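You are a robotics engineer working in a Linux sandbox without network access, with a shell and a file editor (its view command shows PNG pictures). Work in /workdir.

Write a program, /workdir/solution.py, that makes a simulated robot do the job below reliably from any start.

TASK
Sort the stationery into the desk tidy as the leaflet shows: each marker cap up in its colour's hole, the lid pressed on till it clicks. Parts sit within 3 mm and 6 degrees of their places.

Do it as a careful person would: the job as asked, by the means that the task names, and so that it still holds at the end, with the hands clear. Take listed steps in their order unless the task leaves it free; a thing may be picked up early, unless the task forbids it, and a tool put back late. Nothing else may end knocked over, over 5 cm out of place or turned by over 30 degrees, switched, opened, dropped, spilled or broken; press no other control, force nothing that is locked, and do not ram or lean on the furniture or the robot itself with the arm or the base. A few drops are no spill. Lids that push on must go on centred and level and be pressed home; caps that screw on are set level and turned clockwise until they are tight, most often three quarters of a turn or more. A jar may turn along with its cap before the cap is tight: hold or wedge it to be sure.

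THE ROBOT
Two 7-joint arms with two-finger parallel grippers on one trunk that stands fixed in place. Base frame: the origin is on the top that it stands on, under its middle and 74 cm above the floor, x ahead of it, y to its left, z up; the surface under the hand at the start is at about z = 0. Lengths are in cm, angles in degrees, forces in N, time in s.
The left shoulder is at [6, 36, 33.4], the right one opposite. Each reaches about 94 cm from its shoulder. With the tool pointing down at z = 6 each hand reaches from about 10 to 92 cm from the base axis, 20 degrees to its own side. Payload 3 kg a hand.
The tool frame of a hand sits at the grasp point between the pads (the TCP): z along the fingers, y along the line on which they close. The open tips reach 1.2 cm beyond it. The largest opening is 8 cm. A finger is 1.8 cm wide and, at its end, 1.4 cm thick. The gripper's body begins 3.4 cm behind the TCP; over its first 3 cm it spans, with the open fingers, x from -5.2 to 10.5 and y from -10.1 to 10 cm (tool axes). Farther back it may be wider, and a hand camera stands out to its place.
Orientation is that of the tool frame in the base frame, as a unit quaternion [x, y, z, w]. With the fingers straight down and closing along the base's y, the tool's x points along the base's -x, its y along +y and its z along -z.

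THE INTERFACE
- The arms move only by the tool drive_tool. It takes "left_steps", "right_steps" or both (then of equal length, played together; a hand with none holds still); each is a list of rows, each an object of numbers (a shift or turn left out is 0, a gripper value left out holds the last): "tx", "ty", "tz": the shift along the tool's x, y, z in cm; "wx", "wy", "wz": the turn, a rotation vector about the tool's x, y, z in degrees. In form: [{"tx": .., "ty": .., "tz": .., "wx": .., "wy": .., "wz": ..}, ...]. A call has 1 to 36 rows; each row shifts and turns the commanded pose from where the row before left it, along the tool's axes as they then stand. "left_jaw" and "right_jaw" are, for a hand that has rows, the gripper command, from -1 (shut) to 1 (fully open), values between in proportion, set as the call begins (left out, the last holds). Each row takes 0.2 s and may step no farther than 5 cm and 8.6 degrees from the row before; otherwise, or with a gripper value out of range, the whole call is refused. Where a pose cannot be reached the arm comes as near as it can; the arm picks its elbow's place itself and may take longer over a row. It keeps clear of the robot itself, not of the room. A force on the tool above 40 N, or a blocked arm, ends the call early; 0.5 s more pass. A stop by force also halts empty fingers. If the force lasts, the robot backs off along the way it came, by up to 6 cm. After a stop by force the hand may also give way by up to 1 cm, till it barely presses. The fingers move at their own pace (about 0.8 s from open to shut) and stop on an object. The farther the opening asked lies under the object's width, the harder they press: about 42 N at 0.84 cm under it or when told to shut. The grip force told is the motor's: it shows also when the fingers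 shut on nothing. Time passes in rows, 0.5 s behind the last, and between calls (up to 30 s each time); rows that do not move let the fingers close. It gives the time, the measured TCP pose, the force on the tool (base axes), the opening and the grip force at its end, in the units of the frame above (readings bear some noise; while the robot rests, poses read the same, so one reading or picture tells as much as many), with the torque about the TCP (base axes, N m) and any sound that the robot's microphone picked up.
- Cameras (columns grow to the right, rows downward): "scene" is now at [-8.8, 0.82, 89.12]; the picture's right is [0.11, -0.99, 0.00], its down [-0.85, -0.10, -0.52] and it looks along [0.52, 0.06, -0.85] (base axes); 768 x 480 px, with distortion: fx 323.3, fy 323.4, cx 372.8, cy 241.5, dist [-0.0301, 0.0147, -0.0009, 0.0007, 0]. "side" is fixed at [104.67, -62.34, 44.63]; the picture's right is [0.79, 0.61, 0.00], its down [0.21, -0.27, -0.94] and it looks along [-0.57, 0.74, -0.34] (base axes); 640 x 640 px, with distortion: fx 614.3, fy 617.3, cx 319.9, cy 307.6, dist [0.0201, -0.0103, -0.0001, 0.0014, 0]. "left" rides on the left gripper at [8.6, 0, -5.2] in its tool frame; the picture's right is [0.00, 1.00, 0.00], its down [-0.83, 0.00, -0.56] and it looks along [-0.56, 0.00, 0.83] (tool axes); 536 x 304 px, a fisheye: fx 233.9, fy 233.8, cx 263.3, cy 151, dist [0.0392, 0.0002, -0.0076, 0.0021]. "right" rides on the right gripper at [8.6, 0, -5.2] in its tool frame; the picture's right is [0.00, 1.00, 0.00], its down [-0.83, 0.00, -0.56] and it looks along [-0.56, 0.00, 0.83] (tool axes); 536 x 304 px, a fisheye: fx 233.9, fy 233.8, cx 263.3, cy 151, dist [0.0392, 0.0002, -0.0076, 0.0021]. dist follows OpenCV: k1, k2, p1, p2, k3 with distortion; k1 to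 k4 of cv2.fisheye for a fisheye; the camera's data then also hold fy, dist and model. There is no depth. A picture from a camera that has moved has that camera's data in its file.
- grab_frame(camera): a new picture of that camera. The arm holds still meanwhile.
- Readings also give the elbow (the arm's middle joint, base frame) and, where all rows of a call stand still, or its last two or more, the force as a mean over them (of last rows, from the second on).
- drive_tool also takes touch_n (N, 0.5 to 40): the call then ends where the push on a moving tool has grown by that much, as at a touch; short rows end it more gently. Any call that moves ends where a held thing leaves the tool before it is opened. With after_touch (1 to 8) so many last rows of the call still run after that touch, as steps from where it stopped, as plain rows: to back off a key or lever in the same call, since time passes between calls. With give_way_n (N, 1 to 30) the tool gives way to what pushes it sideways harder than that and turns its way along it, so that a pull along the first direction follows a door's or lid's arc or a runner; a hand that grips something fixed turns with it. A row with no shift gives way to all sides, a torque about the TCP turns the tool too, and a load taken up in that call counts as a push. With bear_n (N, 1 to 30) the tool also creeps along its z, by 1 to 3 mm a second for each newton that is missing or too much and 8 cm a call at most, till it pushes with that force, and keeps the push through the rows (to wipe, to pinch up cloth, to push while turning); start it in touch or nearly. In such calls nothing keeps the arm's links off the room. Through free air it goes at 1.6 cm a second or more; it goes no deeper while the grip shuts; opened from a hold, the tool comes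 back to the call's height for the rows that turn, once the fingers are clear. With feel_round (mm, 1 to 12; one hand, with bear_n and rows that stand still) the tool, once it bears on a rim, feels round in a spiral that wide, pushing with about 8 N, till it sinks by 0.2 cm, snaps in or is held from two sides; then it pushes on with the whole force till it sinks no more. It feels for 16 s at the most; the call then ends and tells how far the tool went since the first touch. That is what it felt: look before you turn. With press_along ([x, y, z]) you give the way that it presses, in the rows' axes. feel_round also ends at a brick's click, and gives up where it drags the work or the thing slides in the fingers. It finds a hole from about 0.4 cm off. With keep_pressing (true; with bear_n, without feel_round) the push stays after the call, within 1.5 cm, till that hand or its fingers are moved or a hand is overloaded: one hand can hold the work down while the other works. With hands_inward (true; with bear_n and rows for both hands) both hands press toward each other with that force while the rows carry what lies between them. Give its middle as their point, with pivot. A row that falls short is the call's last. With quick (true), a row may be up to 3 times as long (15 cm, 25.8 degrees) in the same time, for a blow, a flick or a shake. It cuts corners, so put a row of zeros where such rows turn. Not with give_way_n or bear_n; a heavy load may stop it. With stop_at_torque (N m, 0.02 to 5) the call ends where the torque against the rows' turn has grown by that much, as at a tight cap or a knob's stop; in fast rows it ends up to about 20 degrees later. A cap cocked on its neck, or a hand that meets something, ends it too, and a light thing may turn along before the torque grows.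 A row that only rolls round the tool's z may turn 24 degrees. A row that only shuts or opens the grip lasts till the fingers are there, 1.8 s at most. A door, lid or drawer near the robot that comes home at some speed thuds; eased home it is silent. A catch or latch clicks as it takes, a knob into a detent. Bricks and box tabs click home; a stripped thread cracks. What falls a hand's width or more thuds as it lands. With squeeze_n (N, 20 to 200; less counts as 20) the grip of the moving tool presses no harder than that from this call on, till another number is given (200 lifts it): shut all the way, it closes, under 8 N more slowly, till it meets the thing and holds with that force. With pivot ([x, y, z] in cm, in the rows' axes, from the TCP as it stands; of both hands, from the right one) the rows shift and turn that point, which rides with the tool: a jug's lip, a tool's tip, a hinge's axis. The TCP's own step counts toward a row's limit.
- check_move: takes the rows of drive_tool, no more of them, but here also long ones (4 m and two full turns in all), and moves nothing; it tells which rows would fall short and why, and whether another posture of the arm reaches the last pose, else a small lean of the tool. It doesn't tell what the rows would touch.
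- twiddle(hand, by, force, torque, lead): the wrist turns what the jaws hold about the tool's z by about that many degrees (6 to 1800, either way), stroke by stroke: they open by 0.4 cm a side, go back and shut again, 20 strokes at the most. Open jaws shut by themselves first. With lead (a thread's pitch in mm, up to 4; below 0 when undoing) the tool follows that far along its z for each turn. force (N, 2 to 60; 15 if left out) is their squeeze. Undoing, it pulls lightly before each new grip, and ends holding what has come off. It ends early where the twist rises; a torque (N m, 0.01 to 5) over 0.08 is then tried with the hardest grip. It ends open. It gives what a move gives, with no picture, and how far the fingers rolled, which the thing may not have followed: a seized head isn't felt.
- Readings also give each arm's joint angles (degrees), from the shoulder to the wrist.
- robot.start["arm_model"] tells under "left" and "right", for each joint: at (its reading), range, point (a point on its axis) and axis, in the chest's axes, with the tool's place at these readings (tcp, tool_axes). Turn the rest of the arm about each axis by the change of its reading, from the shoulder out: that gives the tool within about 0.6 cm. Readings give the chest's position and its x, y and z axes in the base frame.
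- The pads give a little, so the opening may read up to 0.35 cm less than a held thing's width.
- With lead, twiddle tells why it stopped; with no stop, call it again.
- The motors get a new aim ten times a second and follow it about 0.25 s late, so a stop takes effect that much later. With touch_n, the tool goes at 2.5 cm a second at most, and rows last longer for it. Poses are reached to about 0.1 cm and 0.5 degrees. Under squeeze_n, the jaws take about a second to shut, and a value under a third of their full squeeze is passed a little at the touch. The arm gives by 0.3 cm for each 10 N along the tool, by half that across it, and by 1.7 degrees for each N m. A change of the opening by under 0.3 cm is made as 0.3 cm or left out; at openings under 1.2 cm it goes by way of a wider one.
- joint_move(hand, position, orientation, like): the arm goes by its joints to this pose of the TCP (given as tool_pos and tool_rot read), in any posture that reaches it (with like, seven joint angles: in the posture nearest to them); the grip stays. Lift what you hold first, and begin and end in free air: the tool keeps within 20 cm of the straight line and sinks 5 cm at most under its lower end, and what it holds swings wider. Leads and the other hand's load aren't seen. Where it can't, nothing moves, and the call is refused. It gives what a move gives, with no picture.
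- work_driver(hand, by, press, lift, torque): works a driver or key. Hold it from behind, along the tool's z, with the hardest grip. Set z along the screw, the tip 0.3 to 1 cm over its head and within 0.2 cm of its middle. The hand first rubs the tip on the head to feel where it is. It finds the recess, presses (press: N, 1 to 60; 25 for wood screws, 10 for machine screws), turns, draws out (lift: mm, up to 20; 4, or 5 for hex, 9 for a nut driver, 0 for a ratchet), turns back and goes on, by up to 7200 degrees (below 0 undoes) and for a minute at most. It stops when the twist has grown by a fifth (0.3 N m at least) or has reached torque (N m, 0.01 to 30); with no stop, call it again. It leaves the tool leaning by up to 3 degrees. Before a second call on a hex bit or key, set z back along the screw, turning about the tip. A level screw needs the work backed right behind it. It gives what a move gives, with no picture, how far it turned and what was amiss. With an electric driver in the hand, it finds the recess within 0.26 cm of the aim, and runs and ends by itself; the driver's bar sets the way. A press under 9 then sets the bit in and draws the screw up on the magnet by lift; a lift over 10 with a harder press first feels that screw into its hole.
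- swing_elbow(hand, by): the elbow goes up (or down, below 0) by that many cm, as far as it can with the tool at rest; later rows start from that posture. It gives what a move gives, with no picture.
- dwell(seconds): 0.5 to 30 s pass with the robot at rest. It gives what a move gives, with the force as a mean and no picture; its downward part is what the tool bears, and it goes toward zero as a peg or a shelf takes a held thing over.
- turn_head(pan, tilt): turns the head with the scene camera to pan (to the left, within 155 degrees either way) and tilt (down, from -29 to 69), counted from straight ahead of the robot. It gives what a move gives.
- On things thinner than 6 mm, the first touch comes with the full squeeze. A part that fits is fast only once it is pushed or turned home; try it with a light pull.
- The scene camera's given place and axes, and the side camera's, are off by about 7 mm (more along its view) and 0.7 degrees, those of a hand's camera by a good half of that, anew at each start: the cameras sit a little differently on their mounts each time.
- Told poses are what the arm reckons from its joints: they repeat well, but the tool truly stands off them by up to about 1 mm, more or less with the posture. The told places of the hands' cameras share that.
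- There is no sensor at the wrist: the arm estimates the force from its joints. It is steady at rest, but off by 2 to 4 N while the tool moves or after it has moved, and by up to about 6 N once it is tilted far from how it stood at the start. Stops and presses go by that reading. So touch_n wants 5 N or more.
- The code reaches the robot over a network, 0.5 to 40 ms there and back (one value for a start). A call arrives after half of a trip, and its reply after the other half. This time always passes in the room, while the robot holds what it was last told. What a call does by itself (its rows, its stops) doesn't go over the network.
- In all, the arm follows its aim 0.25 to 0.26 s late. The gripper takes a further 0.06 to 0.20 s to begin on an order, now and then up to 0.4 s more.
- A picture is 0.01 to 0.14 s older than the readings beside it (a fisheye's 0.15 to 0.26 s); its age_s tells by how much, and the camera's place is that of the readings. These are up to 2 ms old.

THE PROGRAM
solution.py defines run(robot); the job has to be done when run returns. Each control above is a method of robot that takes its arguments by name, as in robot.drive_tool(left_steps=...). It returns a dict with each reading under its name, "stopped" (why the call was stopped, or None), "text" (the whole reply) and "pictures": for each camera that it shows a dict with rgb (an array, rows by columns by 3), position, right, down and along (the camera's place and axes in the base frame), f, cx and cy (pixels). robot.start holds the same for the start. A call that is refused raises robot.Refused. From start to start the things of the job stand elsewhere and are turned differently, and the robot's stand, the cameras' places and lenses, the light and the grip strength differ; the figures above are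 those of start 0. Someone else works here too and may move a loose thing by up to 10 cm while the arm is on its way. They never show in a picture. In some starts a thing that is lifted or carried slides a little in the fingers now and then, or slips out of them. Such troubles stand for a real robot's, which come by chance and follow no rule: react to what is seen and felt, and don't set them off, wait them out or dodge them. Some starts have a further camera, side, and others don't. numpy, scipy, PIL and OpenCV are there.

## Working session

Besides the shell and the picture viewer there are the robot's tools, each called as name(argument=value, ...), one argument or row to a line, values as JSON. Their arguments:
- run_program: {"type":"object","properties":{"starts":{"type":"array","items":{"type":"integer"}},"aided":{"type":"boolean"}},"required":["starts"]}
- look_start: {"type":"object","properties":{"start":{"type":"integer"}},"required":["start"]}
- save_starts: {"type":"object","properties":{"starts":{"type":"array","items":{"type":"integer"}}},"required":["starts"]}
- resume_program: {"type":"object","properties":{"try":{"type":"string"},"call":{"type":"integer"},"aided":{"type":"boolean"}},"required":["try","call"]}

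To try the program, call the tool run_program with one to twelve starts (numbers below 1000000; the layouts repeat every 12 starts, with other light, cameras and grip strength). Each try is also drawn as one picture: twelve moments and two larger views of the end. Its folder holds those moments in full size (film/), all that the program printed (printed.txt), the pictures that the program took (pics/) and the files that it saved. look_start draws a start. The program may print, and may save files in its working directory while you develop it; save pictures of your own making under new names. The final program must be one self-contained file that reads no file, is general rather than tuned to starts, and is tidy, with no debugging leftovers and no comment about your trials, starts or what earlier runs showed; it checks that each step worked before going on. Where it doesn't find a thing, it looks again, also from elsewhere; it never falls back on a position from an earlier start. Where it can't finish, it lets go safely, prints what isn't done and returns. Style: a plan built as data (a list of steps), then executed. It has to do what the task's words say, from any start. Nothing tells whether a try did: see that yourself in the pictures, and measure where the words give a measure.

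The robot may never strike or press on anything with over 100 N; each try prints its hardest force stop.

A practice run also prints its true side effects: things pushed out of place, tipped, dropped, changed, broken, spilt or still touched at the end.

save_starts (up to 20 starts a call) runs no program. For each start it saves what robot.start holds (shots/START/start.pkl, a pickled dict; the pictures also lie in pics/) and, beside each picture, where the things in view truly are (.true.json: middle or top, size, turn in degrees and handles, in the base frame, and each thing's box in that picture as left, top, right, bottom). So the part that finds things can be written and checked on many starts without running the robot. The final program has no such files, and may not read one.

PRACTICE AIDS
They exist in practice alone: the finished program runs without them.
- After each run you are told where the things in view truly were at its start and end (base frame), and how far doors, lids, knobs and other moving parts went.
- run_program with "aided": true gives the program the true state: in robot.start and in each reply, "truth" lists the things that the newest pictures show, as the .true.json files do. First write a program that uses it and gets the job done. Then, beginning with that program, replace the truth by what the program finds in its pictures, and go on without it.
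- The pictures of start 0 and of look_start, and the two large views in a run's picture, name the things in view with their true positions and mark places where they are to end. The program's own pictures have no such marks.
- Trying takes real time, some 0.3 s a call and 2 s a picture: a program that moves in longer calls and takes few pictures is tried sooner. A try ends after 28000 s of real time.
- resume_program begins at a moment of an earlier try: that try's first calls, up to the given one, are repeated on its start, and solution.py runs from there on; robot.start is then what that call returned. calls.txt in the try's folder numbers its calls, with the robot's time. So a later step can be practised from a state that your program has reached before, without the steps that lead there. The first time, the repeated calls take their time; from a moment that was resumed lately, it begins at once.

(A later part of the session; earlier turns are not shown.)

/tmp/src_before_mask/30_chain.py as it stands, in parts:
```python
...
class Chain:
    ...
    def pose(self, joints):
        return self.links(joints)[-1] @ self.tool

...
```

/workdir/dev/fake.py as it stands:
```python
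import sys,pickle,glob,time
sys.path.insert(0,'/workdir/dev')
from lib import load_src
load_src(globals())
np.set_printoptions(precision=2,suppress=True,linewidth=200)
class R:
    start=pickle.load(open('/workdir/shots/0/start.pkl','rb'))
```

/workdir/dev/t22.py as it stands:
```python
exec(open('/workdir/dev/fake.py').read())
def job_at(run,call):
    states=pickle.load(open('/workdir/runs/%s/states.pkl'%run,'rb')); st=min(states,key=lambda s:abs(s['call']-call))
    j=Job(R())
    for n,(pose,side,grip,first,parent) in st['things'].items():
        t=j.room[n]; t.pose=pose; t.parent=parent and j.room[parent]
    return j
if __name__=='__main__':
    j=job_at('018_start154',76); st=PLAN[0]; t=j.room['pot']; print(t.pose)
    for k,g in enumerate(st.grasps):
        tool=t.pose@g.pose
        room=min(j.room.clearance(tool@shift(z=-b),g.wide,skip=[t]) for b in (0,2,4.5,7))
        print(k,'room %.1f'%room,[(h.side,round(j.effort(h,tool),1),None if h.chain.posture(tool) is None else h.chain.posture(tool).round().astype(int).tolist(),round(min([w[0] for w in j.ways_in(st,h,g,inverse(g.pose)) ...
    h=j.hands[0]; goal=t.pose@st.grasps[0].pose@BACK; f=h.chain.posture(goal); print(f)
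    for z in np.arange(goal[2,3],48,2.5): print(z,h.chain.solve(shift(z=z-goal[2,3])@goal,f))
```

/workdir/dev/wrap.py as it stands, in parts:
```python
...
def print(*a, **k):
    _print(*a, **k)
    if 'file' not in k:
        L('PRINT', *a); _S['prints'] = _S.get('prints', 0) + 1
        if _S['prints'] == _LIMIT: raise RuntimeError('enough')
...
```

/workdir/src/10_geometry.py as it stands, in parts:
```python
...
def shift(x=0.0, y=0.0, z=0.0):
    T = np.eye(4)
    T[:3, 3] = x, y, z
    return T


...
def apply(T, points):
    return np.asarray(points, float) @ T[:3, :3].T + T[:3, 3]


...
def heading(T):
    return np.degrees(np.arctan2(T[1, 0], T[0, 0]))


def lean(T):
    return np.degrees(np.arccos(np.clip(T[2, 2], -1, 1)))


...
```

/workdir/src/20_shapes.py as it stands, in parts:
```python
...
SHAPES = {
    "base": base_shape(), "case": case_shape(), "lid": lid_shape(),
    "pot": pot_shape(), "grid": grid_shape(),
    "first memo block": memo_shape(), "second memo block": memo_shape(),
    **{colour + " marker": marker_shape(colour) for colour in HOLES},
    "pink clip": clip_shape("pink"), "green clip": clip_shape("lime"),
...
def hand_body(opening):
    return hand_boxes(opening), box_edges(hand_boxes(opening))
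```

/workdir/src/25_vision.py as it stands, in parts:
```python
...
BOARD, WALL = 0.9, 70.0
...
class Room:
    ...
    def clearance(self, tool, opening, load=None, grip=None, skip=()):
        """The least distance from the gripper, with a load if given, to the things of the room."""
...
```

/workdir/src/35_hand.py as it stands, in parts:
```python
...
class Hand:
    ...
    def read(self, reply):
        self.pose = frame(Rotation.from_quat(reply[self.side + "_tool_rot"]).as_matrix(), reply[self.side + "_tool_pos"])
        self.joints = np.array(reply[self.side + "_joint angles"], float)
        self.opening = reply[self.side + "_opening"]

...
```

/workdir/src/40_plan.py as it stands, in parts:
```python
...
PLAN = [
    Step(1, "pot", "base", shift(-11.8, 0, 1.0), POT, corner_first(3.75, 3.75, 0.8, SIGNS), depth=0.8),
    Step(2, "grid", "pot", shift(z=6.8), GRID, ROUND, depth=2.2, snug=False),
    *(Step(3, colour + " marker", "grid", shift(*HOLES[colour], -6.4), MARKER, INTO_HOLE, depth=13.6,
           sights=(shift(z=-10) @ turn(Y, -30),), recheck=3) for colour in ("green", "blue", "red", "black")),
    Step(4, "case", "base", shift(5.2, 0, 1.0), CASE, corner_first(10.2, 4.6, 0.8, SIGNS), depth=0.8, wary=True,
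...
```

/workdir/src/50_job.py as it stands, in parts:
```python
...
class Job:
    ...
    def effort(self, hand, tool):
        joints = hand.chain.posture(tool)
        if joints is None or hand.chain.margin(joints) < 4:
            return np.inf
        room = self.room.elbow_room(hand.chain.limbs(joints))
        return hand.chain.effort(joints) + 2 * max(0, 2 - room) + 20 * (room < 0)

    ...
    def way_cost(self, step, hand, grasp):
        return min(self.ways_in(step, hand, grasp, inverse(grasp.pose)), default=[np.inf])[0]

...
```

```bash
cd /workdir && cat src/20_shapes.py
```

```text
# ---------------------------------------------------------------- what the things look like

CONVEX, OUTLINE, CONCAVE, FLAT, SIDE, BAND = range(6)
BROAD = np.full(3, np.nan)  # the step across a face that is never too narrow to be told from its neighbour
SIGNS = list(itertools.product((1, -1), repeat=2))
COLOURS = ["wood", "brown", "paper", "frost", "white", "slate", "black", "soot", "pink", "lime", "red", "green", "blue"]


class Shape:
    """The edges, coloured spots and boxes of one kind of thing. Its origin is the middle of its foot."""

    def __init__(self, turns, boxes, hides_itself=False, rests=(shift(),), reversible=False):
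        self.turns, self.hides_itself, self.rests, self.reversible = turns, hides_itself, rests, reversible
        self.spins = [turn(Z, 360 / turns * k) for k in range(turns)]
        self.boxes = np.array(boxes)
        self.hull = box_edges(self.boxes)
        low, high = self.hull.min(0), self.hull.max(0)
        self.middle, self.half = (low + high) / 2, (high - low) / 2
        self.edges, self.spots, self.twins = np.zeros((0, 20)), np.zeros((0, 7)), []

    def attitudes(self):
        """All ways in which it may lie after a fall, each with its lowest point on the floor."""
        rings, poses = 10 if self.half.max() > 6 else 6, []
        for tilt in np.linspace(0, 180, rings + 1)[:1 + rings // (1 + self.reversible)]:
            count = max(1, 4 * round(rings * np.sin(np.radians(tilt)) / 2) // self.turns)
            spins = np.linspace(0, 360 / self.turns, count, endpoint=False)
            poses += [turn(X, tilt) @ turn(Z, spin) @ shift(*-self.middle) for spin in spins]
        return [shift(z=-apply(pose, self.hull)[:, 2].min()) @ pose for pose in poses]

    def joined(self, parts):
        """This shape with others in it, each given with its pose, as one."""
        whole = copy.copy(self)
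        whole.hides_itself = self.hides_itself or bool(parts)
        for shape, pose in parts:
            ways = (shape.edges[:, 3:18].reshape(-1, 5, 3) @ pose[:3, :3].T).reshape(-1, 15)
            boxes = np.stack([apply(pose, shape.boxes[:, 0]), shape.boxes[:, 1] @ np.abs(pose[:3, :3]).T], 1)
            whole.edges = np.vstack([whole.edges, np.c_[apply(pose, shape.edges[:, :3]), ways, shape.edges[:, 18:]]])
            whole.boxes = np.vstack([whole.boxes, boxes])
        return whole

    def edge(self, point, way, one, other, kind, radius=0.0):
        """A point of an edge between two faces, each given as (normal, step across the face)."""
        row = np.r_[point, unit(way), unit(one[0]), one[1], unit(other[0]), other[1], kind, radius]
        self.edges = np.vstack([self.edges, row])

    def line(self, a, b, one, other, kind=CONVEX, trim=0.3, radius=0.0, step=0.35):
        a, way = np.array(a, float), np.subtract(b, a)
        length = np.linalg.norm(way)
        count = max(1, int((length - 2 * trim) / max(step, length / 30)))
        for along in trim + (np.arange(count) + 0.5) / count * (length - 2 * trim):
            self.edge(a + way * along / length, way, one, other, kind, radius)

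    def rim(self, x, half_x, half_y, z, top, side, kind=CONVEX, out=1, up=1, trim=0.3):
        """A level rectangle of edges, between a face that looks up or down and walls that look out or in."""
        sense = 1 if kind == CONCAVE else -1
        for way, across, along in ((X, half_x, half_y), (-X, half_x, half_y), (Y, half_y, half_x), (-Y, half_y, half_x)):
            middle, half = np.array([x, 0, z]) + way * across, np.cross(Z, way) * along
            faces = (Z * up, sense * out * way * top), (out * way, sense * up * Z * side)
            self.line(middle - half, middle + half, *faces, kind, min(trim, 0.8 * along))

    def uprights(self, half_x, half_y, low, high, kind=CONVEX):
        for a, b in SIGNS:
            faces = (a * X, -2 * b * half_y * Y), (b * Y, -2 * a * half_x * X)
            self.line([a * half_x, b * half_y, low], [a * half_x, b * half_y, high], *faces, kind)

    def block(self, half_x, half_y, low, high, top=9.0):
        self.rim(0, half_x, half_y, high, min(top, 2 * half_x, 2 * half_y), high - low)
        self.rim(0, half_x, half_y, low, 2 * min(half_x, half_y), high - low, up=-1)
        if high - low > 1:
            self.uprights(half_x, half_y, low, high)

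    def paint(self, colour, xs, ys, zs, normal=Z):
        for point in itertools.product(xs, ys, zs):
            self.spots = np.vstack([self.spots, np.r_[point, normal, COLOURS.index(colour)]])


def walls(x, y, z, inner_x, inner_y):
    """Four boxes round an opening; all extents are pairs."""
    return [box((x[0], inner_x[0]), y, z), box((inner_x[1], x[1]), y, z),
            box(inner_x, (y[0], inner_y[0]), z), box(inner_x, (inner_y[1], y[1]), z)]


def base_shape():
    boxes = walls((-17, -6.5), (-6, 6), (1, 1.8), (-15.7, -7.9), (-3.9, 3.9))
    boxes += walls((-6.5, 17), (-6, 6), (1, 1.8), (-5.1, 15.5), (-4.7, 4.7))
    shape = Shape(1, boxes + [box(17, 6, (0, 1))], hides_itself=True)
    shape.block(17, 6, 0, 1.8, top=1.2)
    for x, half_x, half_y in ((-11.8, 3.9, 3.9), (5.2, 10.3, 4.7)):
        shape.rim(x, half_x, half_y, 1.8, 1.2, 0.8, out=-1)
        shape.rim(x, half_x, half_y, 1.0, 5, 0.8, CONCAVE, out=-1)
    shape.paint("wood", np.linspace(-15, 15, 7), (-5.3, 5.3), [1.8])
    return shape


def pot_shape():
    boxes = walls((-3.75, 3.75), (-3.75, 3.75), (0, 9), (-3.5, 3.5), (-3.5, 3.5)) + [box(3.5, 3.5, (0, 0.4))]
    shape = Shape(4, boxes, hides_itself=True)
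    shape.rim(0, 3.78, 3.78, 8.93, 7, 9, OUTLINE, trim=0.7)
    shape.rim(0, 3.73, 3.73, 0, 7, 9, OUTLINE, up=-1, trim=0.7)
    shape.rim(0, 3.48, 3.48, 8.93, 0.3, 9, out=-1, trim=0.7)
    shape.uprights(3.68, 3.68, 0.5, 8.3, OUTLINE)
    shape.paint("black", (-2, 0, 2), (-2, 0, 2), [0.5])
    shape.paint("black", (-3.5, 3.5), (-3.5, 3.5), (3, 6, 8.5), 0 * Z)
    return shape


def fallen_pot_shape():
    """The pot's outline, and its solid bottom where that is seen from outside or squarely through the mesh."""
    shape = Shape(4, pot_shape().boxes)
    shape.rim(0, 3.78, 3.78, 8.93, 7, 9, OUTLINE, trim=0.7)
    shape.rim(0, 3.75, 3.75, 0, 7, 9, OUTLINE, up=-1, trim=0.7)
    shape.uprights(3.7, 3.7, 0.5, 8.5, OUTLINE)
    for normal in (-0.7 * Z, 0.35 * Z):
        shape.paint("soot", (-2.6, 0, 2.6), (-2.6, 0, 2.6), [0.2], normal)
    shape.twins = [shift(z=4.5) @ turning(Z, way) @ shift(z=-4.5) for way in (X, Y, Z, -X, -Y, -Z)]
    return shape


HOLES = {"black": (-1.8, 1.8), "blue": (1.8, 1.8), "red": (-1.8, -1.8), "green": (1.8, -1.8)}


def grid_shape():
    shape = Shape(1, [box(3.9, 3.9, (2.2, 2.58)), box(3.25, 3.25, (0, 2.2)), box(0.46, 0.46, (2.58, 4.35))], hides_itself=True)
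    shape.block(3.9, 3.9, 2.2, 2.58)
    shape.rim(0, 3.25, 3.25, 0, 6, 2, up=-1, trim=0.8)
    for colour, (x, y) in HOLES.items():
        for count, angle in enumerate(np.radians(np.arange(0, 360, 22.5))):
            out = np.array([np.cos(angle), np.sin(angle), 0])
            for radius, inside, outside in ((1.5, 0.48, 0.5), (1.02, 1.0, 0.48)):
                shape.edge([x, y, 2.58] + radius * out, np.cross(Z, out), (Z, -inside * out), (Z, outside * out), FLAT)
            if count % 2:
                shape.paint(colour, [x + 1.26 * out[0]], [y + 1.26 * out[1]], [2.6])
    for x, y in ((3.4, 3.4), (3.2, 0), (0, 3.2)):
        shape.paint("white", {x, -x}, {y, -y}, [2.6])
    return shape


def fallen_grid_shape():
    """The grid with its underside."""
    shape = grid_shape()
    shape.uprights(3.25, 3.25, 0, 2.2)
    for (x, y), angle in itertools.product(HOLES.values(), np.radians(np.arange(0, 360, 30))):
        out = np.array([np.cos(angle), np.sin(angle), 0])
        shape.edge([x, y, 0] + 1.02 * out, np.cross(Z, out), (-Z, -out), (-Z, 0.5 * out), FLAT)
    shape.paint("white", (-2.6, 0, 2.6), [0], [0], -Z)
    shape.paint("black", (-1.8, 1.8), (-1.8, 1.8), [0], -Z)
    return shape


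def marker_shape(colour):
    boxes = [box(x, y, (0, 13.5)) for x, y in ((0.81, 0.3), (0.6, 0.6), (0.3, 0.81))]
    shape = Shape(16, boxes, rests=[shift(z=0.85) @ turn(X, -90) @ shift(z=-6.75)])
    free = (Z, BROAD), (Z, BROAD)
    for radius in (0.84, -0.84):
        shape.line(0.5 * Z, 12.8 * Z, *free, SIDE, radius=radius)
    for (z, radius, up), angle in itertools.product(((13.49, 0.73, Z), (0.07, 0.62, -Z)), np.radians(np.arange(0, 360, 22.5))):
        out = np.array([np.cos(angle), np.sin(angle), 0])
        shape.edge(z * Z + radius * out, np.cross(Z, out), (up, -out), (out, -up), OUTLINE)
    for z, side in itertools.product((1.19, 4.03, 6.59, 9.15), np.linspace(-0.55, 0.55, 6)):
        shape.edge(z * Z, Z, *free, BAND, side)
    for out in (X, Y, -X, -Y):
        shape.paint(colour, [0.7 * out[0]], [0.7 * out[1]], (5.0, 5.3, 5.6, 10.2, 10.8, 11.4, 12.0, 12.6), out)
        shape.paint("white", [0.7 * out[0]], [0.7 * out[1]], (2.2, 2.6, 3.0, 7.6, 7.9, 8.3), out)
    shape.paint(colour, (-0.2, 0.2), (-0.2, 0.2), [13.5])
    return shape


def case_shape():
    boxes = walls((-10.2, 10.2), (-4.6, 4.6), (0, 4.6), (-9.95, 9.95), (-4.35, 4.35)) + [box(9.95, 4.35, (0, 0.4))]
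    shape = Shape(2, boxes)
    shape.rim(0, 10.21, 4.6, 4.55, 9, 4, OUTLINE, trim=1.2)
    shape.rim(0, 10.19, 4.57, 0, 9, 4, OUTLINE, up=-1, trim=1.2)
    shape.paint("frost", np.linspace(-9, 9, 7), (-3.5, 0, 3.5), [2.3], 0 * Z)
    return shape


def lid_shape():
    shape = Shape(2, [box(10.55, 4.95, (0, 1.1)), box(3, 0.71, (1.1, 2.8))])
    shape.rim(0, 10.58, 4.97, 0.95, 9, 9, OUTLINE, trim=1.3)
    shape.rim(0, 10.58, 4.97, 0, 9, 9, OUTLINE, up=-1, trim=1.3)
    shape.rim(0, 3, 0.71, 2.69, 1.4, 1.5, OUTLINE, trim=0.6)
    shape.rim(0, 3, 0.71, 1.16, 1.4, 1.5, OUTLINE, up=-1, trim=0.6)
    shape.paint("frost", np.linspace(-9.5, 9.5, 7), (-3.8, 3.8), [1.1], 0 * Z)
    return shape


def divider_shape():
    """A plate with a light top edge, of which the corners and the part that stands out of the holder are described."""
    shape = Shape(2, [box(0.1, 4.25, (0, 3.9))], rests=[shift(z=0.5)])
    for a, b in SIGNS:
        shape.line([0.11 * a, 0, 3.88], [0.11 * a, 4.24 * b, 3.88], (a * X + 0.25 * Z, BROAD), (a * X, BROAD), trim=0.15)
        shape.line([0.11 * a, 4.24 * b, 1.3], [0.11 * a, 4.24 * b, 3.8], (a * X, BROAD), (b * Y, BROAD), OUTLINE, 0.1)
        for z, up in ((3.88, Z), (0, -Z)):
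            shape.edge([0.02 * a, 4.14 * b, z], X, (up, BROAD), (b * Y, BROAD), OUTLINE)
    shape.paint("black", [0], (-3.5, -1.7, 0, 1.7, 3.5), (1.8, 2.5, 3.2), 0 * Z)
    return shape


def fallen_divider_shape():
    shape = Shape(2, divider_shape().boxes, rests=[shift(z=0.1) @ turn(Y, 90) @ shift(z=-1.95)], reversible=True)
    for z, up in ((3.9, 1), (0, -1)):
        shape.rim(0, 0.1, 4.25, z, 0.2, 3.9, OUTLINE, up=up)
    shape.uprights(0.1, 4.25, 0, 3.9, OUTLINE)
    shape.paint("slate", [0], (-3.5, -1.7, 0, 1.7, 3.5), (0.7, 2.0, 3.2), 0 * Z)
    return shape


def memo_shape():
    shape = Shape(2, [box(2.55, 3.8, (0, 1.7))], reversible=True)
    shape.block(2.56, 3.81, 0, 1.69)
    shape.paint("pink", (-1.9, 0, 1.9), np.linspace(-3.1, 3.1, 5), [1.7])
    shape.paint("pink", (-1.5, 1.5), (-2.5, 2.5), [0.85], 0 * Z)
    return shape


def clip_shape(colour):
    """A foldback clip as it lies: the wedge toward -y, the wires toward +y."""
    shape = Shape(1, [box(2.05, (-3.55, -0.95), (0, 1.6)), box(1.0, (-0.95, 3.55), (0, 0.7))], reversible=True)
    ridge, lip, heel = np.array([0, -3.46, 1.65]), np.array([0, -0.92, 0.74]), np.array([0, -3.58, 0])
    slope, half, chin = np.cross(X, lip - ridge), 2.07 * X, lip - 0.3 * Z
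    shape.line(ridge - half, ridge + half, (slope, lip - ridge), (-Y, heel - ridge))
    shape.line(heel - half, heel + half, (-Z, 2 * Y), (-Y, ridge - heel))
    shape.line(lip - half, lip + half, (slope, BROAD), (Y, BROAD), OUTLINE)
    shape.line(chin - half, chin + half, (-Z, BROAD), (Y, BROAD), OUTLINE)
    for side in (1, -1):
        shape.line(ridge + side * half, lip + side * half, (slope, -side * 4 * X), (side * X, -0.7 * Z))
        shape.line(ridge + side * half, heel + side * half, (-Y, -side * 4 * X), (side * X, 1.5 * Y))
        wire = [(0.92, -0.9, 0.6), (0.4, 1.45, 0.4), (0.97, 2.6, 0.3), (0.85, 3.15, 0.25), (0.0, 3.5, 0.2)]
        for a, b in zip(wire, wire[1:]):
            shape.line(np.multiply(a, (side, 1, 1)), np.multiply(b, (side, 1, 1)), (Z, BROAD), (Z, BROAD), FLAT, 0.0)
    for y, z in ((-2.9, 1.45), (-2.2, 1.2), (-1.5, 0.95)):
        shape.paint(colour, (-1.5, -0.5, 0.5, 1.5), [y], [z], 0 * Z)
    return shape


def leaflet_shape():
    """The sheet on its stand, facing +x when upright, with the frames of its print."""
    shape = Shape(1, [box((-3, 0), 21, (0, 29.7))], rests=[shift(z=-0.6) @ turn(Y, -30)])
    for left, right, low, high in ((-21, 21, 0, 29.7), (-10.1, 10.1, 9.7, 18.5), (5.55, 19.4, 2.2, 7.0)):
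        corners = [(0, left, low), (0, right, low), (0, right, high), (0, left, high)]
        for a, b in zip(corners, corners[1:] + corners[:1]):
            across = 3 * unit(np.cross(X, np.subtract(b, a)))
            shape.line(a, b, (X, across), (X, -across), FLAT)
    shape.paint("paper", [0], (-20.5, -9, 3, 13, 20.5), (1.4, 8.5), X)
    shape.paint("brown", [0], (6, 7, 8.5, 9.7), (2.6, 6.6), X)
    return shape


SHAPES = {
    "base": base_shape(), "case": case_shape(), "lid": lid_shape(),
    "pot": pot_shape(), "grid": grid_shape(),
    "first memo block": memo_shape(), "second memo block": memo_shape(),
    **{colour + " marker": marker_shape(colour) for colour in HOLES},
    "pink clip": clip_shape("pink"), "green clip": clip_shape("lime"),
    "first divider": divider_shape(), "second divider": divider_shape(),
    "leaflet": leaflet_shape(), "holder": Shape(2, [box(3.4, 5, (0, 1.6))]),
}
FALLEN = {**SHAPES, "pot": fallen_pot_shape(), "grid": fallen_grid_shape(),
          "first divider": fallen_divider_shape(), "second divider": fallen_divider_shape()}


def fingers_shape():
    """The edges of the pads that a hand's own camera sees while its fingers stand wide open."""
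    shape = Shape(1, [box(0.9, 5.4, 0.9)])
    edges = [((0.88, 4.15, 0.905), (0.88, 4.85, 0.905)), ((0.88, 4.945, 0.8), (0.88, 4.945, -0.4)),
             ((0.63, 4.85, -0.6), (-0.67, 4.85, -0.6)), ((-0.82, 4.15, -0.635), (-0.82, 4.75, -0.635))]
    for side, ends in itertools.product((1, -1), edges):
        shape.line(*np.multiply(ends, (1, side, 1)), (X, BROAD), (X, BROAD), FLAT, 0.0, step=0.2)
    return shape


FINGERS = fingers_shape()


def hand_boxes(opening):
    """The gripper in its tool frame: fingers, body and camera."""
    boxes = [box(3.2, 10, (-10, -3.4)), box((-5.3, -3), 2.2, (-8.2, -4.2)), box(5, 5, (-24, -10)),
             box((3, 11), 1.6, (-8.6, -3.9))]
    for side in (1, -1):
        for inner, outer, z in ((0, 1.4, (-0.9, 1.2)), (0.4, 2.0, (-1.6, -0.9)), (0.8, 2.6, (-3.4, -1.6))):
            boxes.append(box(0.95, (side * (opening / 2 + inner), side * (opening / 2 + outer)), z))
    return np.array(boxes)


@functools.cache
def hand_body(opening):
    return hand_boxes(opening), box_edges(hand_boxes(opening))
```

```bash
cd /workdir && cat > dev/t60.py <<'EOF'
exec(open('/workdir/dev/t22.py').read().split("if __name__")[0])
j=job_at('034_start235',883)
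st=[s for s in PLAN if s.thing=='pink clip'][0]; t=j.room['pink clip']
for n in SHAPES:
    p=j.room[n].pose
    if p is not None: print(n,p[:3,3].round(2),round(heading(p),1),round(lean(p),1),j.room[n].parent and j.room[n].parent.name)
print(t.foot,BOARD)
floor=min(t.foot,BOARD)-0.15
for k,g in enumerate(st.grasps):
    tool=t.pose@g.pose
    low=apply(tool,hand_body(g.wide)[1])[:,2].min()
    if not(tool[2,2]<0.3): continue
    room=min(j.room.clearance(tool@shift(z=-b),g.wide,skip=[t]) for b in (0.2,0.6,2,4.5,7))
    print(k,g.width,g.direct,round(g.cost,1),'tz %.2f'%tool[2,2],'low %.2f'%(low-floor),'room %.1f'%room,[(h.side,round(j.effort(h,tool),1),round(j.way_cost(st,h,g),1) if g.width else None) for h in j.hands])
EOF
OMP_NUM_THREADS=1 python3 dev/t60.py
```

```text
base [45.35 15.17  0.87] -102.4 0.2 None
case [44.31 10.14  1.86] -102.5 0.2 base
lid [46.1  55.05  0.9 ] -0.1 0.0 None
pot [47.91 26.69  1.88] -12.5 0.2 base
grid [47.96 26.64  8.7 ] -102.4 0.2 pot
first memo block [44.36 10.07  2.26] 77.8 0.2 case
second memo block [44.31  9.98  3.96] 77.7 0.2 case
black marker [50.11 28.    2.31] 78.4 0.2 grid
blue marker [49.38 24.52  2.3 ] 33.5 0.2 grid
red marker [46.62 28.79  2.3 ] 167.8 0.2 grid
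green marker [45.79 25.32  2.29] -12.4 0.2 grid
pink clip [54.87  7.59  1.02] -129.9 1.1 None
green clip [64.72 44.8   0.89] 22.8 0.0 None
first divider [45.09 13.78  2.26] -102.5 0.2 case
second divider [43.52  6.47  2.26] -102.4 0.2 case
leaflet [29.52  6.88  0.32] -3.1 30.1 None
holder [ 47.97 -19.84   0.9 ] 89.9 0.0 None
0.9718355404752039 0.9
0 4.05 True 0.0 tz -1.00 low 0.48 room -0.5 [('left', np.float64(3.7), inf), ('right', np.float64(4.8), inf)]
1 4.05 True 0.0 tz -1.00 low 0.48 room -0.5 [('left', np.float64(4.6), inf), ('right', np.float64(4.0), inf)]
2 7.0 True 3 tz -1.00 low 0.24 room -0.7 [('left', np.float64(1.4), inf), ('right', np.float64(2.3), inf)]
3 7.0 True 3 tz -1.00 low 0.24 room -0.7 [('left', np.float64(2.1), np.float64(11.1)), ('right', np.float64(1.5), np.float64(30.7))]
4 0.0 True 0.0 tz -1.00 low 0.80 room -0.2 [('left', np.float64(1.2), None), ('right', np.float64(2.2), None)]
5 0.0 True 0.0 tz -1.00 low 0.80 room -0.2 [('left', np.float64(1.9), None), ('right', np.float64(1.3), None)]
14 4.05 True 17.2 tz -0.71 low -3.61 room -0.0 [('left', np.float64(3.6), inf), ('right', np.float64(3.6), inf)]
15 4.05 True 17.8 tz -0.71 low -3.33 room 0.2 [('left', np.float64(3.0), inf), ('right', np.float64(2.9), inf)]
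16 4.05 True 17.2 tz -0.71 low -0.18 room -0.0 [('left', np.float64(2.8), inf), ('right', np.float64(3.7), inf)]
17 4.05 True 17.8 tz -0.71 low 0.11 room 0.2 [('left', np.float64(2.1), inf), ('right', np.float64(3.0), inf)]
18 4.05 True 17.0 tz -0.92 low -0.02 room -0.4 [('left', np.float64(1.5), inf), ('right', np.float64(1.5), inf)]
19 4.05 True 17.6 tz -0.92 low 0.35 room -0.1 [('left', np.float64(1.5), inf), ('right', np.float64(1.5), inf)]
20 4.05 True 17.0 tz -0.92 low -0.02 room -0.4 [('left', np.float64(0.7), inf), ('right', np.float64(1.8), inf)]
21 4.05 True 17.6 tz -0.92 low 0.35 room -0.1 [('left', np.float64(0.7), inf), ('right', np.float64(1.8), inf)]
22 4.05 True 16.2 tz -1.00 low 0.29 room -0.7 [('left', np.float64(5.0), inf), ('right', np.float64(4.3), inf)]
23 4.05 True 16.8 tz -1.00 low 0.69 room -0.3 [('left', np.float64(4.3), inf), ('right', np.float64(3.6), inf)]
24 4.05 True 16.2 tz -1.00 low 0.29 room -0.7 [('left', np.float64(4.1), inf), ('right', np.float64(5.1), inf)]
25 4.05 True 16.8 tz -1.00 low 0.69 room -0.3 [('left', np.float64(3.4), inf), ('right', np.float64(4.4), inf)]
26 4.05 True 17.0 tz -0.92 low -0.02 room -1.6 [('left', np.float64(30.5), inf), ('right', np.float64(30.5), inf)]
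27 4.05 True 17.6 tz -0.92 low 0.35 room -1.3 [('left', np.float64(29.8), inf), ('right', np.float64(29.8), inf)]
28 4.05 True 17.0 tz -0.92 low -0.02 room -1.6 [('left', np.float64(29.6), inf), ('right', np.float64(43.0), inf)]
29 4.05 True 17.6 tz -0.92 low 0.35 room -1.3 [('left', np.float64(28.8), inf), ('right', np.float64(42.3), inf)]
30 4.05 True 17.2 tz -0.71 low -0.18 room -2.8 [('left', np.float64(59.8), np.float64(24.6)), ('right', np.float64(38.9), np.float64(42.7))]
31 4.05 True 17.8 tz -0.71 low 0.10 room -2.6 [('left', np.float64(59.3), np.float64(23.6)), ('right', np.float64(38.3), np.float64(42.7))]
32 4.05 True 17.2 tz -0.71 low -3.65 room -2.8 [('left', np.float64(56.3), np.float64(64.5)), ('right', np.float64(61.6), np.float64(80.0))]
33 4.05 True 17.8 tz -0.71 low -3.37 room -2.6 [('left', np.float64(55.6), np.float64(64.5)), ('right', np.float64(61.2), np.float64(80.3))]
34 4.05 False 17.0 tz -0.38 low -2.09 room -3.9 [('left', inf, inf), ('right', np.float64(46.7), inf)]
35 4.05 False 17.6 tz -0.38 low -1.94 room -3.9 [('left', inf, inf), ('right', np.float64(46.5), inf)]
36 4.05 False 17.0 tz -0.38 low -7.46 room -3.9 [('left', inf, inf), ('right', np.float64(74.4), inf)]
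37 4.05 False 17.6 tz -0.38 low -7.31 room -3.9 [('left', inf, inf), ('right', np.float64(74.8), inf)]
38 4.05 False 16.2 tz 0.00 low -4.29 room -4.9 [('left', np.float64(49.1), inf), ('right', np.float64(54.5), inf)]
39 4.05 False 16.8 tz 0.00 low -4.30 room -4.9 [('left', np.float64(49.0), inf), ('right', np.float64(54.6), inf)]
40 4.05 False 16.2 tz 0.00 low -9.98 room -4.9 [('left', np.float64(51.3), inf), ('right', inf, inf)]
41 4.05 False 16.8 tz 0.00 low -9.98 room -4.9 [('left', np.float64(51.3), inf), ('right', inf, inf)]
```

```bash
cd /workdir && sed -n 1,300p src/25_vision.py
```

```text
# ---------------------------------------------------------------- pictures

BOARD, WALL = 0.9, 70.0
FLOORS = 0.0, BOARD, 1.9, 2.6, 6.5  # the bench, the board, the floors and tops of the low things on it, and the rim of the case
BENCH, BEYOND = ((20, -45), (82, 68)), ((3, -60), (85, 68))
LANDMARKS = ("base", "case", "lid", "grid", "first memo block", "second memo block", "red marker", "green marker", "blue marker")
SURE, PLAIN, ENOUGH = 0.6, 0.8, 25  # the merits from which a fit is believed and is beyond doubt, and the count of edges
SHADE = (-0.07, 0.08, -0.24)
LOOKS = {  # middle and spread of log(red / green), log(blue / green) and log(brightness), taken against the wood
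    "wood": ((0.03, -0.07, -0.1), (0.05, 0.07, 0.25)), "paper": ((-0.08, 0.2, 0.25), (0.05, 0.05, 0.2)),
    "brown": ((0.2, -0.2, -0.55), (0.08, 0.12, 0.25)),
    "frost": ((-0.2, 0.27, 0.24), (0.045, 0.04, 0.12)), "white": ((-0.16, 0.23, 0.45), (0.05, 0.04, 0.16)),
    "slate": ((-0.2, 0.28, -0.35), (0.05, 0.05, 0.25)), "soot": ((-0.15, 0.22, -1.6), (0.12, 0.16, 0.33)),
    "black": ((-0.15, 0.22, -1.15), (0.1, 0.12, 0.3)), "pink": ((0.3, 0.28, 0.1), (0.05, 0.04, 0.25)),
    "lime": ((-0.27, -0.37, -0.2), (0.05, 0.06, 0.25)), "red": ((0.75, 0.16, -0.3), (0.15, 0.07, 0.25)),
    "green": ((-0.8, -0.15, -0.35), (0.16, 0.1, 0.25)), "blue": ((-0.38, 0.88, -0.25), (0.1, 0.14, 0.25)),
}


class View:
    """One picture of a hand's camera. The camera stands at told @ hand.mount @ offset, with a known drift taken out of told."""

    def __init__(self, picture, hand, drift=shift()):
        self.hand, self.tool, self.known_drift = hand, inverse(drift) @ hand.pose, drift
        axes = Rotation.from_matrix(np.transpose([picture["right"], picture["down"], picture["along"]]))
        self.told, self.offset = inverse(drift) @ frame(axes.as_matrix(), picture["position"]), np.eye(4)
        self.focal, self.centre = np.array([picture["f"], picture["fy"]]), np.array([picture["cx"], picture["cy"]])
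        self.bend = np.r_[picture["dist"][3::-1], 1]
        image = cv2.GaussianBlur(np.asarray(picture["rgb"], np.float32), (0, 0), 0.6)
        height, width = image.shape[:2]
        self.field = cv2.circle(np.zeros((height, width), np.uint8), (width // 2, height // 2), int(0.47 * width), 1, -1)
        cv2.rectangle(self.field, (0, 0), (width - 1, height - 1), 0, 7)
        self.gripper = np.array([box(2.3, 10.3, (-10, -3.3)), *hand_boxes(hand.opening)[4:] + [[0], [0.15]]])
        self.blank_gripper()
        red, green, blue = np.log(image + 8).transpose(2, 0, 1)
        darker = cv2.morphologyEx(cv2.GaussianBlur(red, (0, 0), 1), cv2.MORPH_BLACKHAT, np.ones((55, 55), np.uint8))
        self.tints = np.dstack([red - green, blue - green, (red + green + blue) / 3, darker])
        warm, pale = self.tints[..., 0], self.tints[..., 1]
        woody = (warm > -0.1) & (warm < 0.4) & (pale < -0.1) & (pale > -0.8) & (green > 3.6)
        self.tints[..., :3] -= np.median(self.tints[woody, :3], axis=0) if woody.sum() > 1000 else (0.15, -0.35, 4.7)
        self.image = image * 110 / np.median(image[woody] if woody.sum() > 1000 else image)

    @property
    def camera(self):
        return self.told @ self.hand.mount @ self.offset

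    @property
    def drift(self):
        """Takes a pose in the room to the pose that the arm has to be told, near where it stood."""
        return self.known_drift @ self.told @ self.hand.mount @ inverse(self.camera)

    def nudge(self, twist):
        self.offset = self.offset @ from_twist(twist)

    def blank_gripper(self):
        self.open = self.field * self.beside(self.gripper, inverse(self.tool) @ self.told @ self.hand.mount)

    def project(self, points):
        radius = np.hypot(points[..., 0], points[..., 1]) + 1e-9
        angle = np.minimum(np.arctan2(radius, points[..., 2]), 1.4)
        return points[..., :2] * (angle * np.polyval(self.bend, angle ** 2) / radius)[..., None] * self.focal + self.centre

    def rays(self, pixels):
        flat, angles = (pixels - self.centre) / self.focal, np.linspace(0, 1.4, 50)
        angle = np.interp(np.linalg.norm(flat, axis=1), angles * np.polyval(self.bend, angles ** 2), angles)
        return np.c_[unit(flat) * np.sin(angle)[:, None], np.cos(angle)]

    def beside(self, boxes, lens):
        """Which pixels show none of the boxes, in whose frame the camera has the given pose."""
        height, width = self.field.shape
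        pixels = np.dstack(np.meshgrid(np.arange(1, width, 2), np.arange(1, height, 2)))
        covered = hidden(lens[:3, 3], apply(lens, 80 * self.rays(pixels.reshape(-1, 2))), boxes).reshape(pixels.shape[:2])
        return cv2.resize(1 - covered.astype(np.uint8), (width, height), interpolation=cv2.INTER_NEAREST)

    def shows(self, pixels, shape=None):
        return sample(self.field if shape is FINGERS else self.open, pixels) > 0


def sample(image, pixels):
    if not pixels.size:
        return np.zeros(pixels.shape[:-1] + image.shape[2:])
    flat = pixels.reshape(len(pixels), -1, 2).astype(np.float32)
    values = cv2.remap(image, flat[..., 0], flat[..., 1], cv2.INTER_LINEAR, borderMode=cv2.BORDER_REPLICATE)
    return values.reshape(pixels.shape[:-1] + image.shape[2:])


def likeness(tints, colour):
    """How well tints fit a colour, in the light or in shade, from 0 to 1. Slate has to be darker than what lies round it."""
    middle, scatter = np.array(LOOKS[colour], np.float32)
    off, shade = (tints[..., :3] - middle) / scatter, np.float32(SHADE) / scatter
    fit = np.exp(-np.maximum((off ** 2).sum(-1) - (off @ shade) ** 2 / (1 + shade @ shade) - 4, 0) / 8)
    return fit * np.clip(tints[..., 3] / 0.15 - 0.6, 0, 1) if colour == "slate" else fit


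def facing_edges(shape, eye):
    """The edges of a shape that an eye (in the shape's frame) faces: points, ways, steps across both faces."""
    point, way, one, across_one, other, across_other = (shape.edges[:, i:i + 3] for i in range(0, 18, 3))
    kind, radius = shape.edges[:, 18], shape.edges[:, 19:]
    ray = unit(eye - point)
    sees_one, sees_other = (ray * one).sum(1) > 0, (ray * other).sum(1) > 0
    keep = np.select([kind == CONVEX, kind == OUTLINE, kind >= SIDE], [sees_one | sees_other, sees_one != sees_other, True],
                     sees_one & sees_other)
    keep &= np.abs((ray * way).sum(1)) < 0.94
    aside = unit(np.cross(way, ray))
    out = np.cross(aside, way) * np.sqrt(np.maximum(1 - radius ** 2, 0)) + aside * radius
    band = (kind == BAND)[:, None]
    point = point + np.where(band, 0.84 * out, aside * radius)
    way = np.where(band, np.cross(way, out), way)
    plain = (sees_one & sees_other & (kind < SIDE))[:, None]
    return point[keep], way[keep], np.where(plain, [across_one, across_other], np.nan)[:, keep]


class Thing:
    """A thing in the room: it has a pose, or a grip (its pose in the tool frame) while a hand holds it."""

    def __init__(self, name, shape, hand=None, grip=None):
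        self.name, self.shape, self.hand, self.grip = name, shape, hand, grip
        self.pose = self.parent = self.first_grip = self.origin = None

    @property
    def middle(self):
        return apply(self.pose, self.shape.middle)

    @property
    def foot(self):
        return apply(self.pose, self.shape.hull)[:, 2].min()

    @property
    def stand(self):
        """Its pose without its place on the bench."""
        return shift(*-self.pose[:2, 3]) @ self.pose

    def like(self, pose):
        """Of the poses in which it looks as it does, the one that is turned most like the given one."""
        return min((self.pose @ spin for spin in self.shape.spins), key=lambda own: gap(own, pose)[1])

    def seen_from(self, view):
        if self.hand:
            tool = view.tool if self.hand is view.hand else self.hand.pose
            return inverse(view.told @ view.hand.mount) @ tool @ self.grip
        return inverse(view.camera) @ self.pose

    def pivot(self):
        """The frame in which it is nudged, seen from the thing: the tool's, or level through its middle."""
        return inverse(self.grip) if self.hand else inverse(self.pose) @ shift(*self.middle)

    def nudge(self, twist):
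        if self.hand:
            self.grip = from_twist(twist) @ self.grip
        else:
            self.pose = shift(*self.middle) @ from_twist(twist) @ shift(*-self.middle) @ self.pose


def spread(across, up, tilt, yaw):
    return np.r_[across, across, up, np.radians([tilt, tilt, yaw])]


MOUNT = spread(0.35, 0.35, 0.4, 0.4)
JITTER = spread(0.05, 0.05, 0.08, 0.08)
LEVEL = spread(0.35, 0.005, 0.05, 3)
FREE = spread(0.35, 0.25, 4, 3)
TUMBLED = spread(0.45, 0.5, 8, 5)


class Sight:
    """The edges of one thing in one picture, and how strong the picture's edges are to either side of each."""

    def __init__(self, view, thing, others, reach):
        self.view, self.thing, self.others = view, thing, others
        self.pose = thing.seen_from(view)
        point, way, across = facing_edges(thing.shape, inverse(self.pose)[:3, 3])
        pixel = view.project(apply(self.pose, point))
        along = unit(view.project(apply(self.pose, point + 0.05 * way)) - pixel)
        normal = along[:, ::-1] * (-1, 1)
        widths = ((view.project(apply(self.pose, point + across)) - pixel) * normal).sum(2)
        keep = self.in_sight(point) & ~(np.abs(widths) < 2.5).any(0)
        self.point, self.pixel, self.normal, along = point[keep], pixel[keep], normal[keep], along[keep]
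        self.count = len(self.point)
        if self.count:
            seen = apply(self.pose, self.point)
            self.slope = np.stack([((view.project(seen + 1e-3 * axis) - self.pixel) * self.normal).sum(1) / 1e-3
                                   for axis in np.eye(3)], 1)
            steps = np.arange(-reach - 1, reach + 1.1, 0.5)
            strip = (self.pixel[:, None, None] + steps[:, None, None] * self.normal[:, None, None]
                     + np.arange(-2, 3)[:, None] * along[:, None, None])
            profile = sample(view.image, strip).mean(2)
            self.steps, self.strength = steps[2:-2], np.linalg.norm(profile[:, 4:] - profile[:, :-4], axis=2) / 2

    def in_sight(self, points):
        seen = apply(self.pose, points)
        keep = self.view.shows(self.view.project(seen), self.thing.shape) & (np.linalg.norm(seen, axis=1) < 50)
        nearer = seen - 0.3 * unit(seen)
        for other in self.others:
            if keep.any() and (other is not self.thing or other.shape.hides_itself):
                back = inverse(other.seen_from(self.view))
                keep[keep] = ~hidden(back[:3, 3], apply(back, nearer[keep]), other.shape.boxes - [[0], [0.07]])
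        return keep

    def lever(self, loose):
        """Pixels by which each edge moves for a twist of the thing, or else of the camera."""
        pivot, sense = (self.thing.pivot(), 1) if loose is self.thing else (inverse(self.pose), -1)
        slope = sense * self.slope @ (self.pose @ pivot)[:3, :3]
        return np.c_[slope, np.cross(apply(inverse(pivot), self.point), slope)]

    def misses(self):
        """How far off the nearest edge of the picture lies for each, and how far that can be trusted."""
        before, at, after = self.strength[:, :-2], self.strength[:, 1:-1], self.strength[:, 2:]
        steps = self.steps[1:-1]
        merit = np.where((at >= before) & (at > after), np.minimum(at, 25) * np.exp(-1.4 * (steps / steps[-1]) ** 2), 0)
        best = np.arange(self.count), merit.argmax(1)
        miss = steps[best[1]] + 0.25 * (before - after)[best] / np.minimum((before - 2 * at + after)[best], -1e-6)
        trust = np.where(merit[best] > 0, np.clip((at[best] - 2) / 8, 0, 1), 0)
        return np.where(trust > 0, miss, 0), trust

    def colours(self):
        """The colour that each spot in sight should have, and how well it has it."""
        spots = self.thing.shape.spots
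        facing = (unit(inverse(self.pose)[:3, 3] - spots[:, :3]) * spots[:, 3:6]).sum(1)
        spots = spots[self.in_sight(spots[:, :3]) & ((facing > 0.2) | (facing == 0))]
        tints = sample(self.view.tints, self.view.project(apply(self.pose, spots[:, :3])))
        return [(spot[6], likeness(tint, COLOURS[int(spot[6])])) for tint, spot in zip(tints, spots)]


class Chart:
    """Pictures laid over each other on level planes, to find things from above."""

    CELL, LEVEL = 0.3, 0.6

    def __init__(self, views, low, high):
        self.views, self.layers, self.masks = views, {}, {view: view.open for view in views}
        self.places = np.dstack(np.meshgrid(*(np.arange(a, b, self.CELL) for a, b in zip(low, high)), indexing="ij"))

    @classmethod
    def around(cls, views, point, reach=18):
        return cls(views, point[:2] - reach, point[:2] + reach)

    def without(self, things):
        """This chart, with all that the pictures show of some things left blank."""
        chart = copy.copy(self)
        chart.layers, chart.masks = {}, dict(self.masks)
        for view, thing in itertools.product(self.views, things):
            chart.masks[view] = chart.masks[view] * view.beside(thing.shape.boxes + [[0], [0.2]], inverse(thing.seen_from(view)))
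        return chart

    def layer(self, level, colour):
        """How well each place on a plane fits a colour or, with none, its edges by twice their angle."""
        if (level, colour) not in self.layers:
            points = np.dstack([self.places, np.full(self.places.shape[:2], level * self.LEVEL)])
            total, weights = 0, 0.1
            for view in self.views:
                seen = apply(inverse(view.camera), points)
                pixels = view.project(seen)
                weight = view.shows(pixels) * (30 / np.maximum(np.linalg.norm(seen, axis=2), 22)) ** 4
                if colour:
                    value = likeness(sample(view.tints, pixels), colour)
                else:
                    along_x, along_y = np.gradient(sample(view.image, pixels), axis=(0, 1))
                    double = ((along_x + 1j * along_y) ** 2).sum(2)
                    value = double / (np.abs(double) + 30)
                total, weights = total + weight * value * sample(self.masks[view], pixels), weights + weight
            parts = np.float32([total.real / weights, total.imag / weights])
            self.layers[level, colour] = [cv2.GaussianBlur(part, (0, 0), 0.9) for part in parts]
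        return self.layers[level, colour]

    def candidates(self, shape, rest, count):
        """The likeliest poses of a shape that stands as given, at any place and heading."""
        point, way, _ = facing_edges(shape, apply(inverse(rest), [0.15, 0.15, 35]))
        point, way, normals = apply(rest, point), way @ rest[:3, :3].T, shape.spots[:, 3:6]
        spots = shape.spots[normals @ rest[2, :3] >= 0.45 * np.linalg.norm(normals, axis=1)]
        usable = np.flatnonzero((np.abs(way[:, 2]) < 0.9) & (point[:, 2] < rest[2, 3] + 10.5))
        if not len(usable):
            return []
        usable = usable[np.linspace(0, len(usable) - 1, 50).astype(int)]
        reach = np.linalg.norm(point[:, :2], axis=1).max()
        border, size = int(reach / self.CELL) + 8, self.places.shape[:2]
        period = 360 / (shape.turns if lean(rest) < 1 else 1)
        yaws = np.linspace(0, period, int(period / min(10, 45 / reach)), endpoint=False)
        scores = np.zeros((len(yaws), size[0] + 2 * border, size[1] + 2 * border), np.float32)
        for score, yaw in zip(scores, yaws):
            def add(place, value, share):
                i, j = border - np.rint(place[:2] / self.CELL).astype(int)
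                score[i:i + size[0], j:j + size[1]] += np.float32(share) * value

            spin = turn(Z, yaw)
            for place, (x, y, _) in zip(apply(spin, point[usable]), apply(spin, way[usable])):
                double = -complex(x, y) ** 2 / (x * x + y * y) / len(usable)
                for part, share in zip(self.layer(round(place[2] / self.LEVEL), None), (double.real, double.imag)):
                    add(place, part, share)
            for place, spot in zip(apply(spin @ rest, spots[:, :3]), spots):
                add(place, self.layer(round(place[2] / self.LEVEL), COLOURS[int(spot[6])])[0], 0.6 / len(spots))
        scores, found = scores[:, border:-border, border:-border], []
        for _ in range(count):
            k, i, j = np.unravel_index(scores.argmax(), scores.shape)
            found.append((scores[k, i, j], shift(*self.places[i, j]) @ turn(Z, yaws[k]) @ rest))
            near = np.abs((yaws - yaws[k] + period / 2) % period - period / 2) < 30
            scores[near, max(i - 7, 0):i + 8, max(j - 7, 0):j + 8] = -1
        return found


class Room:
```

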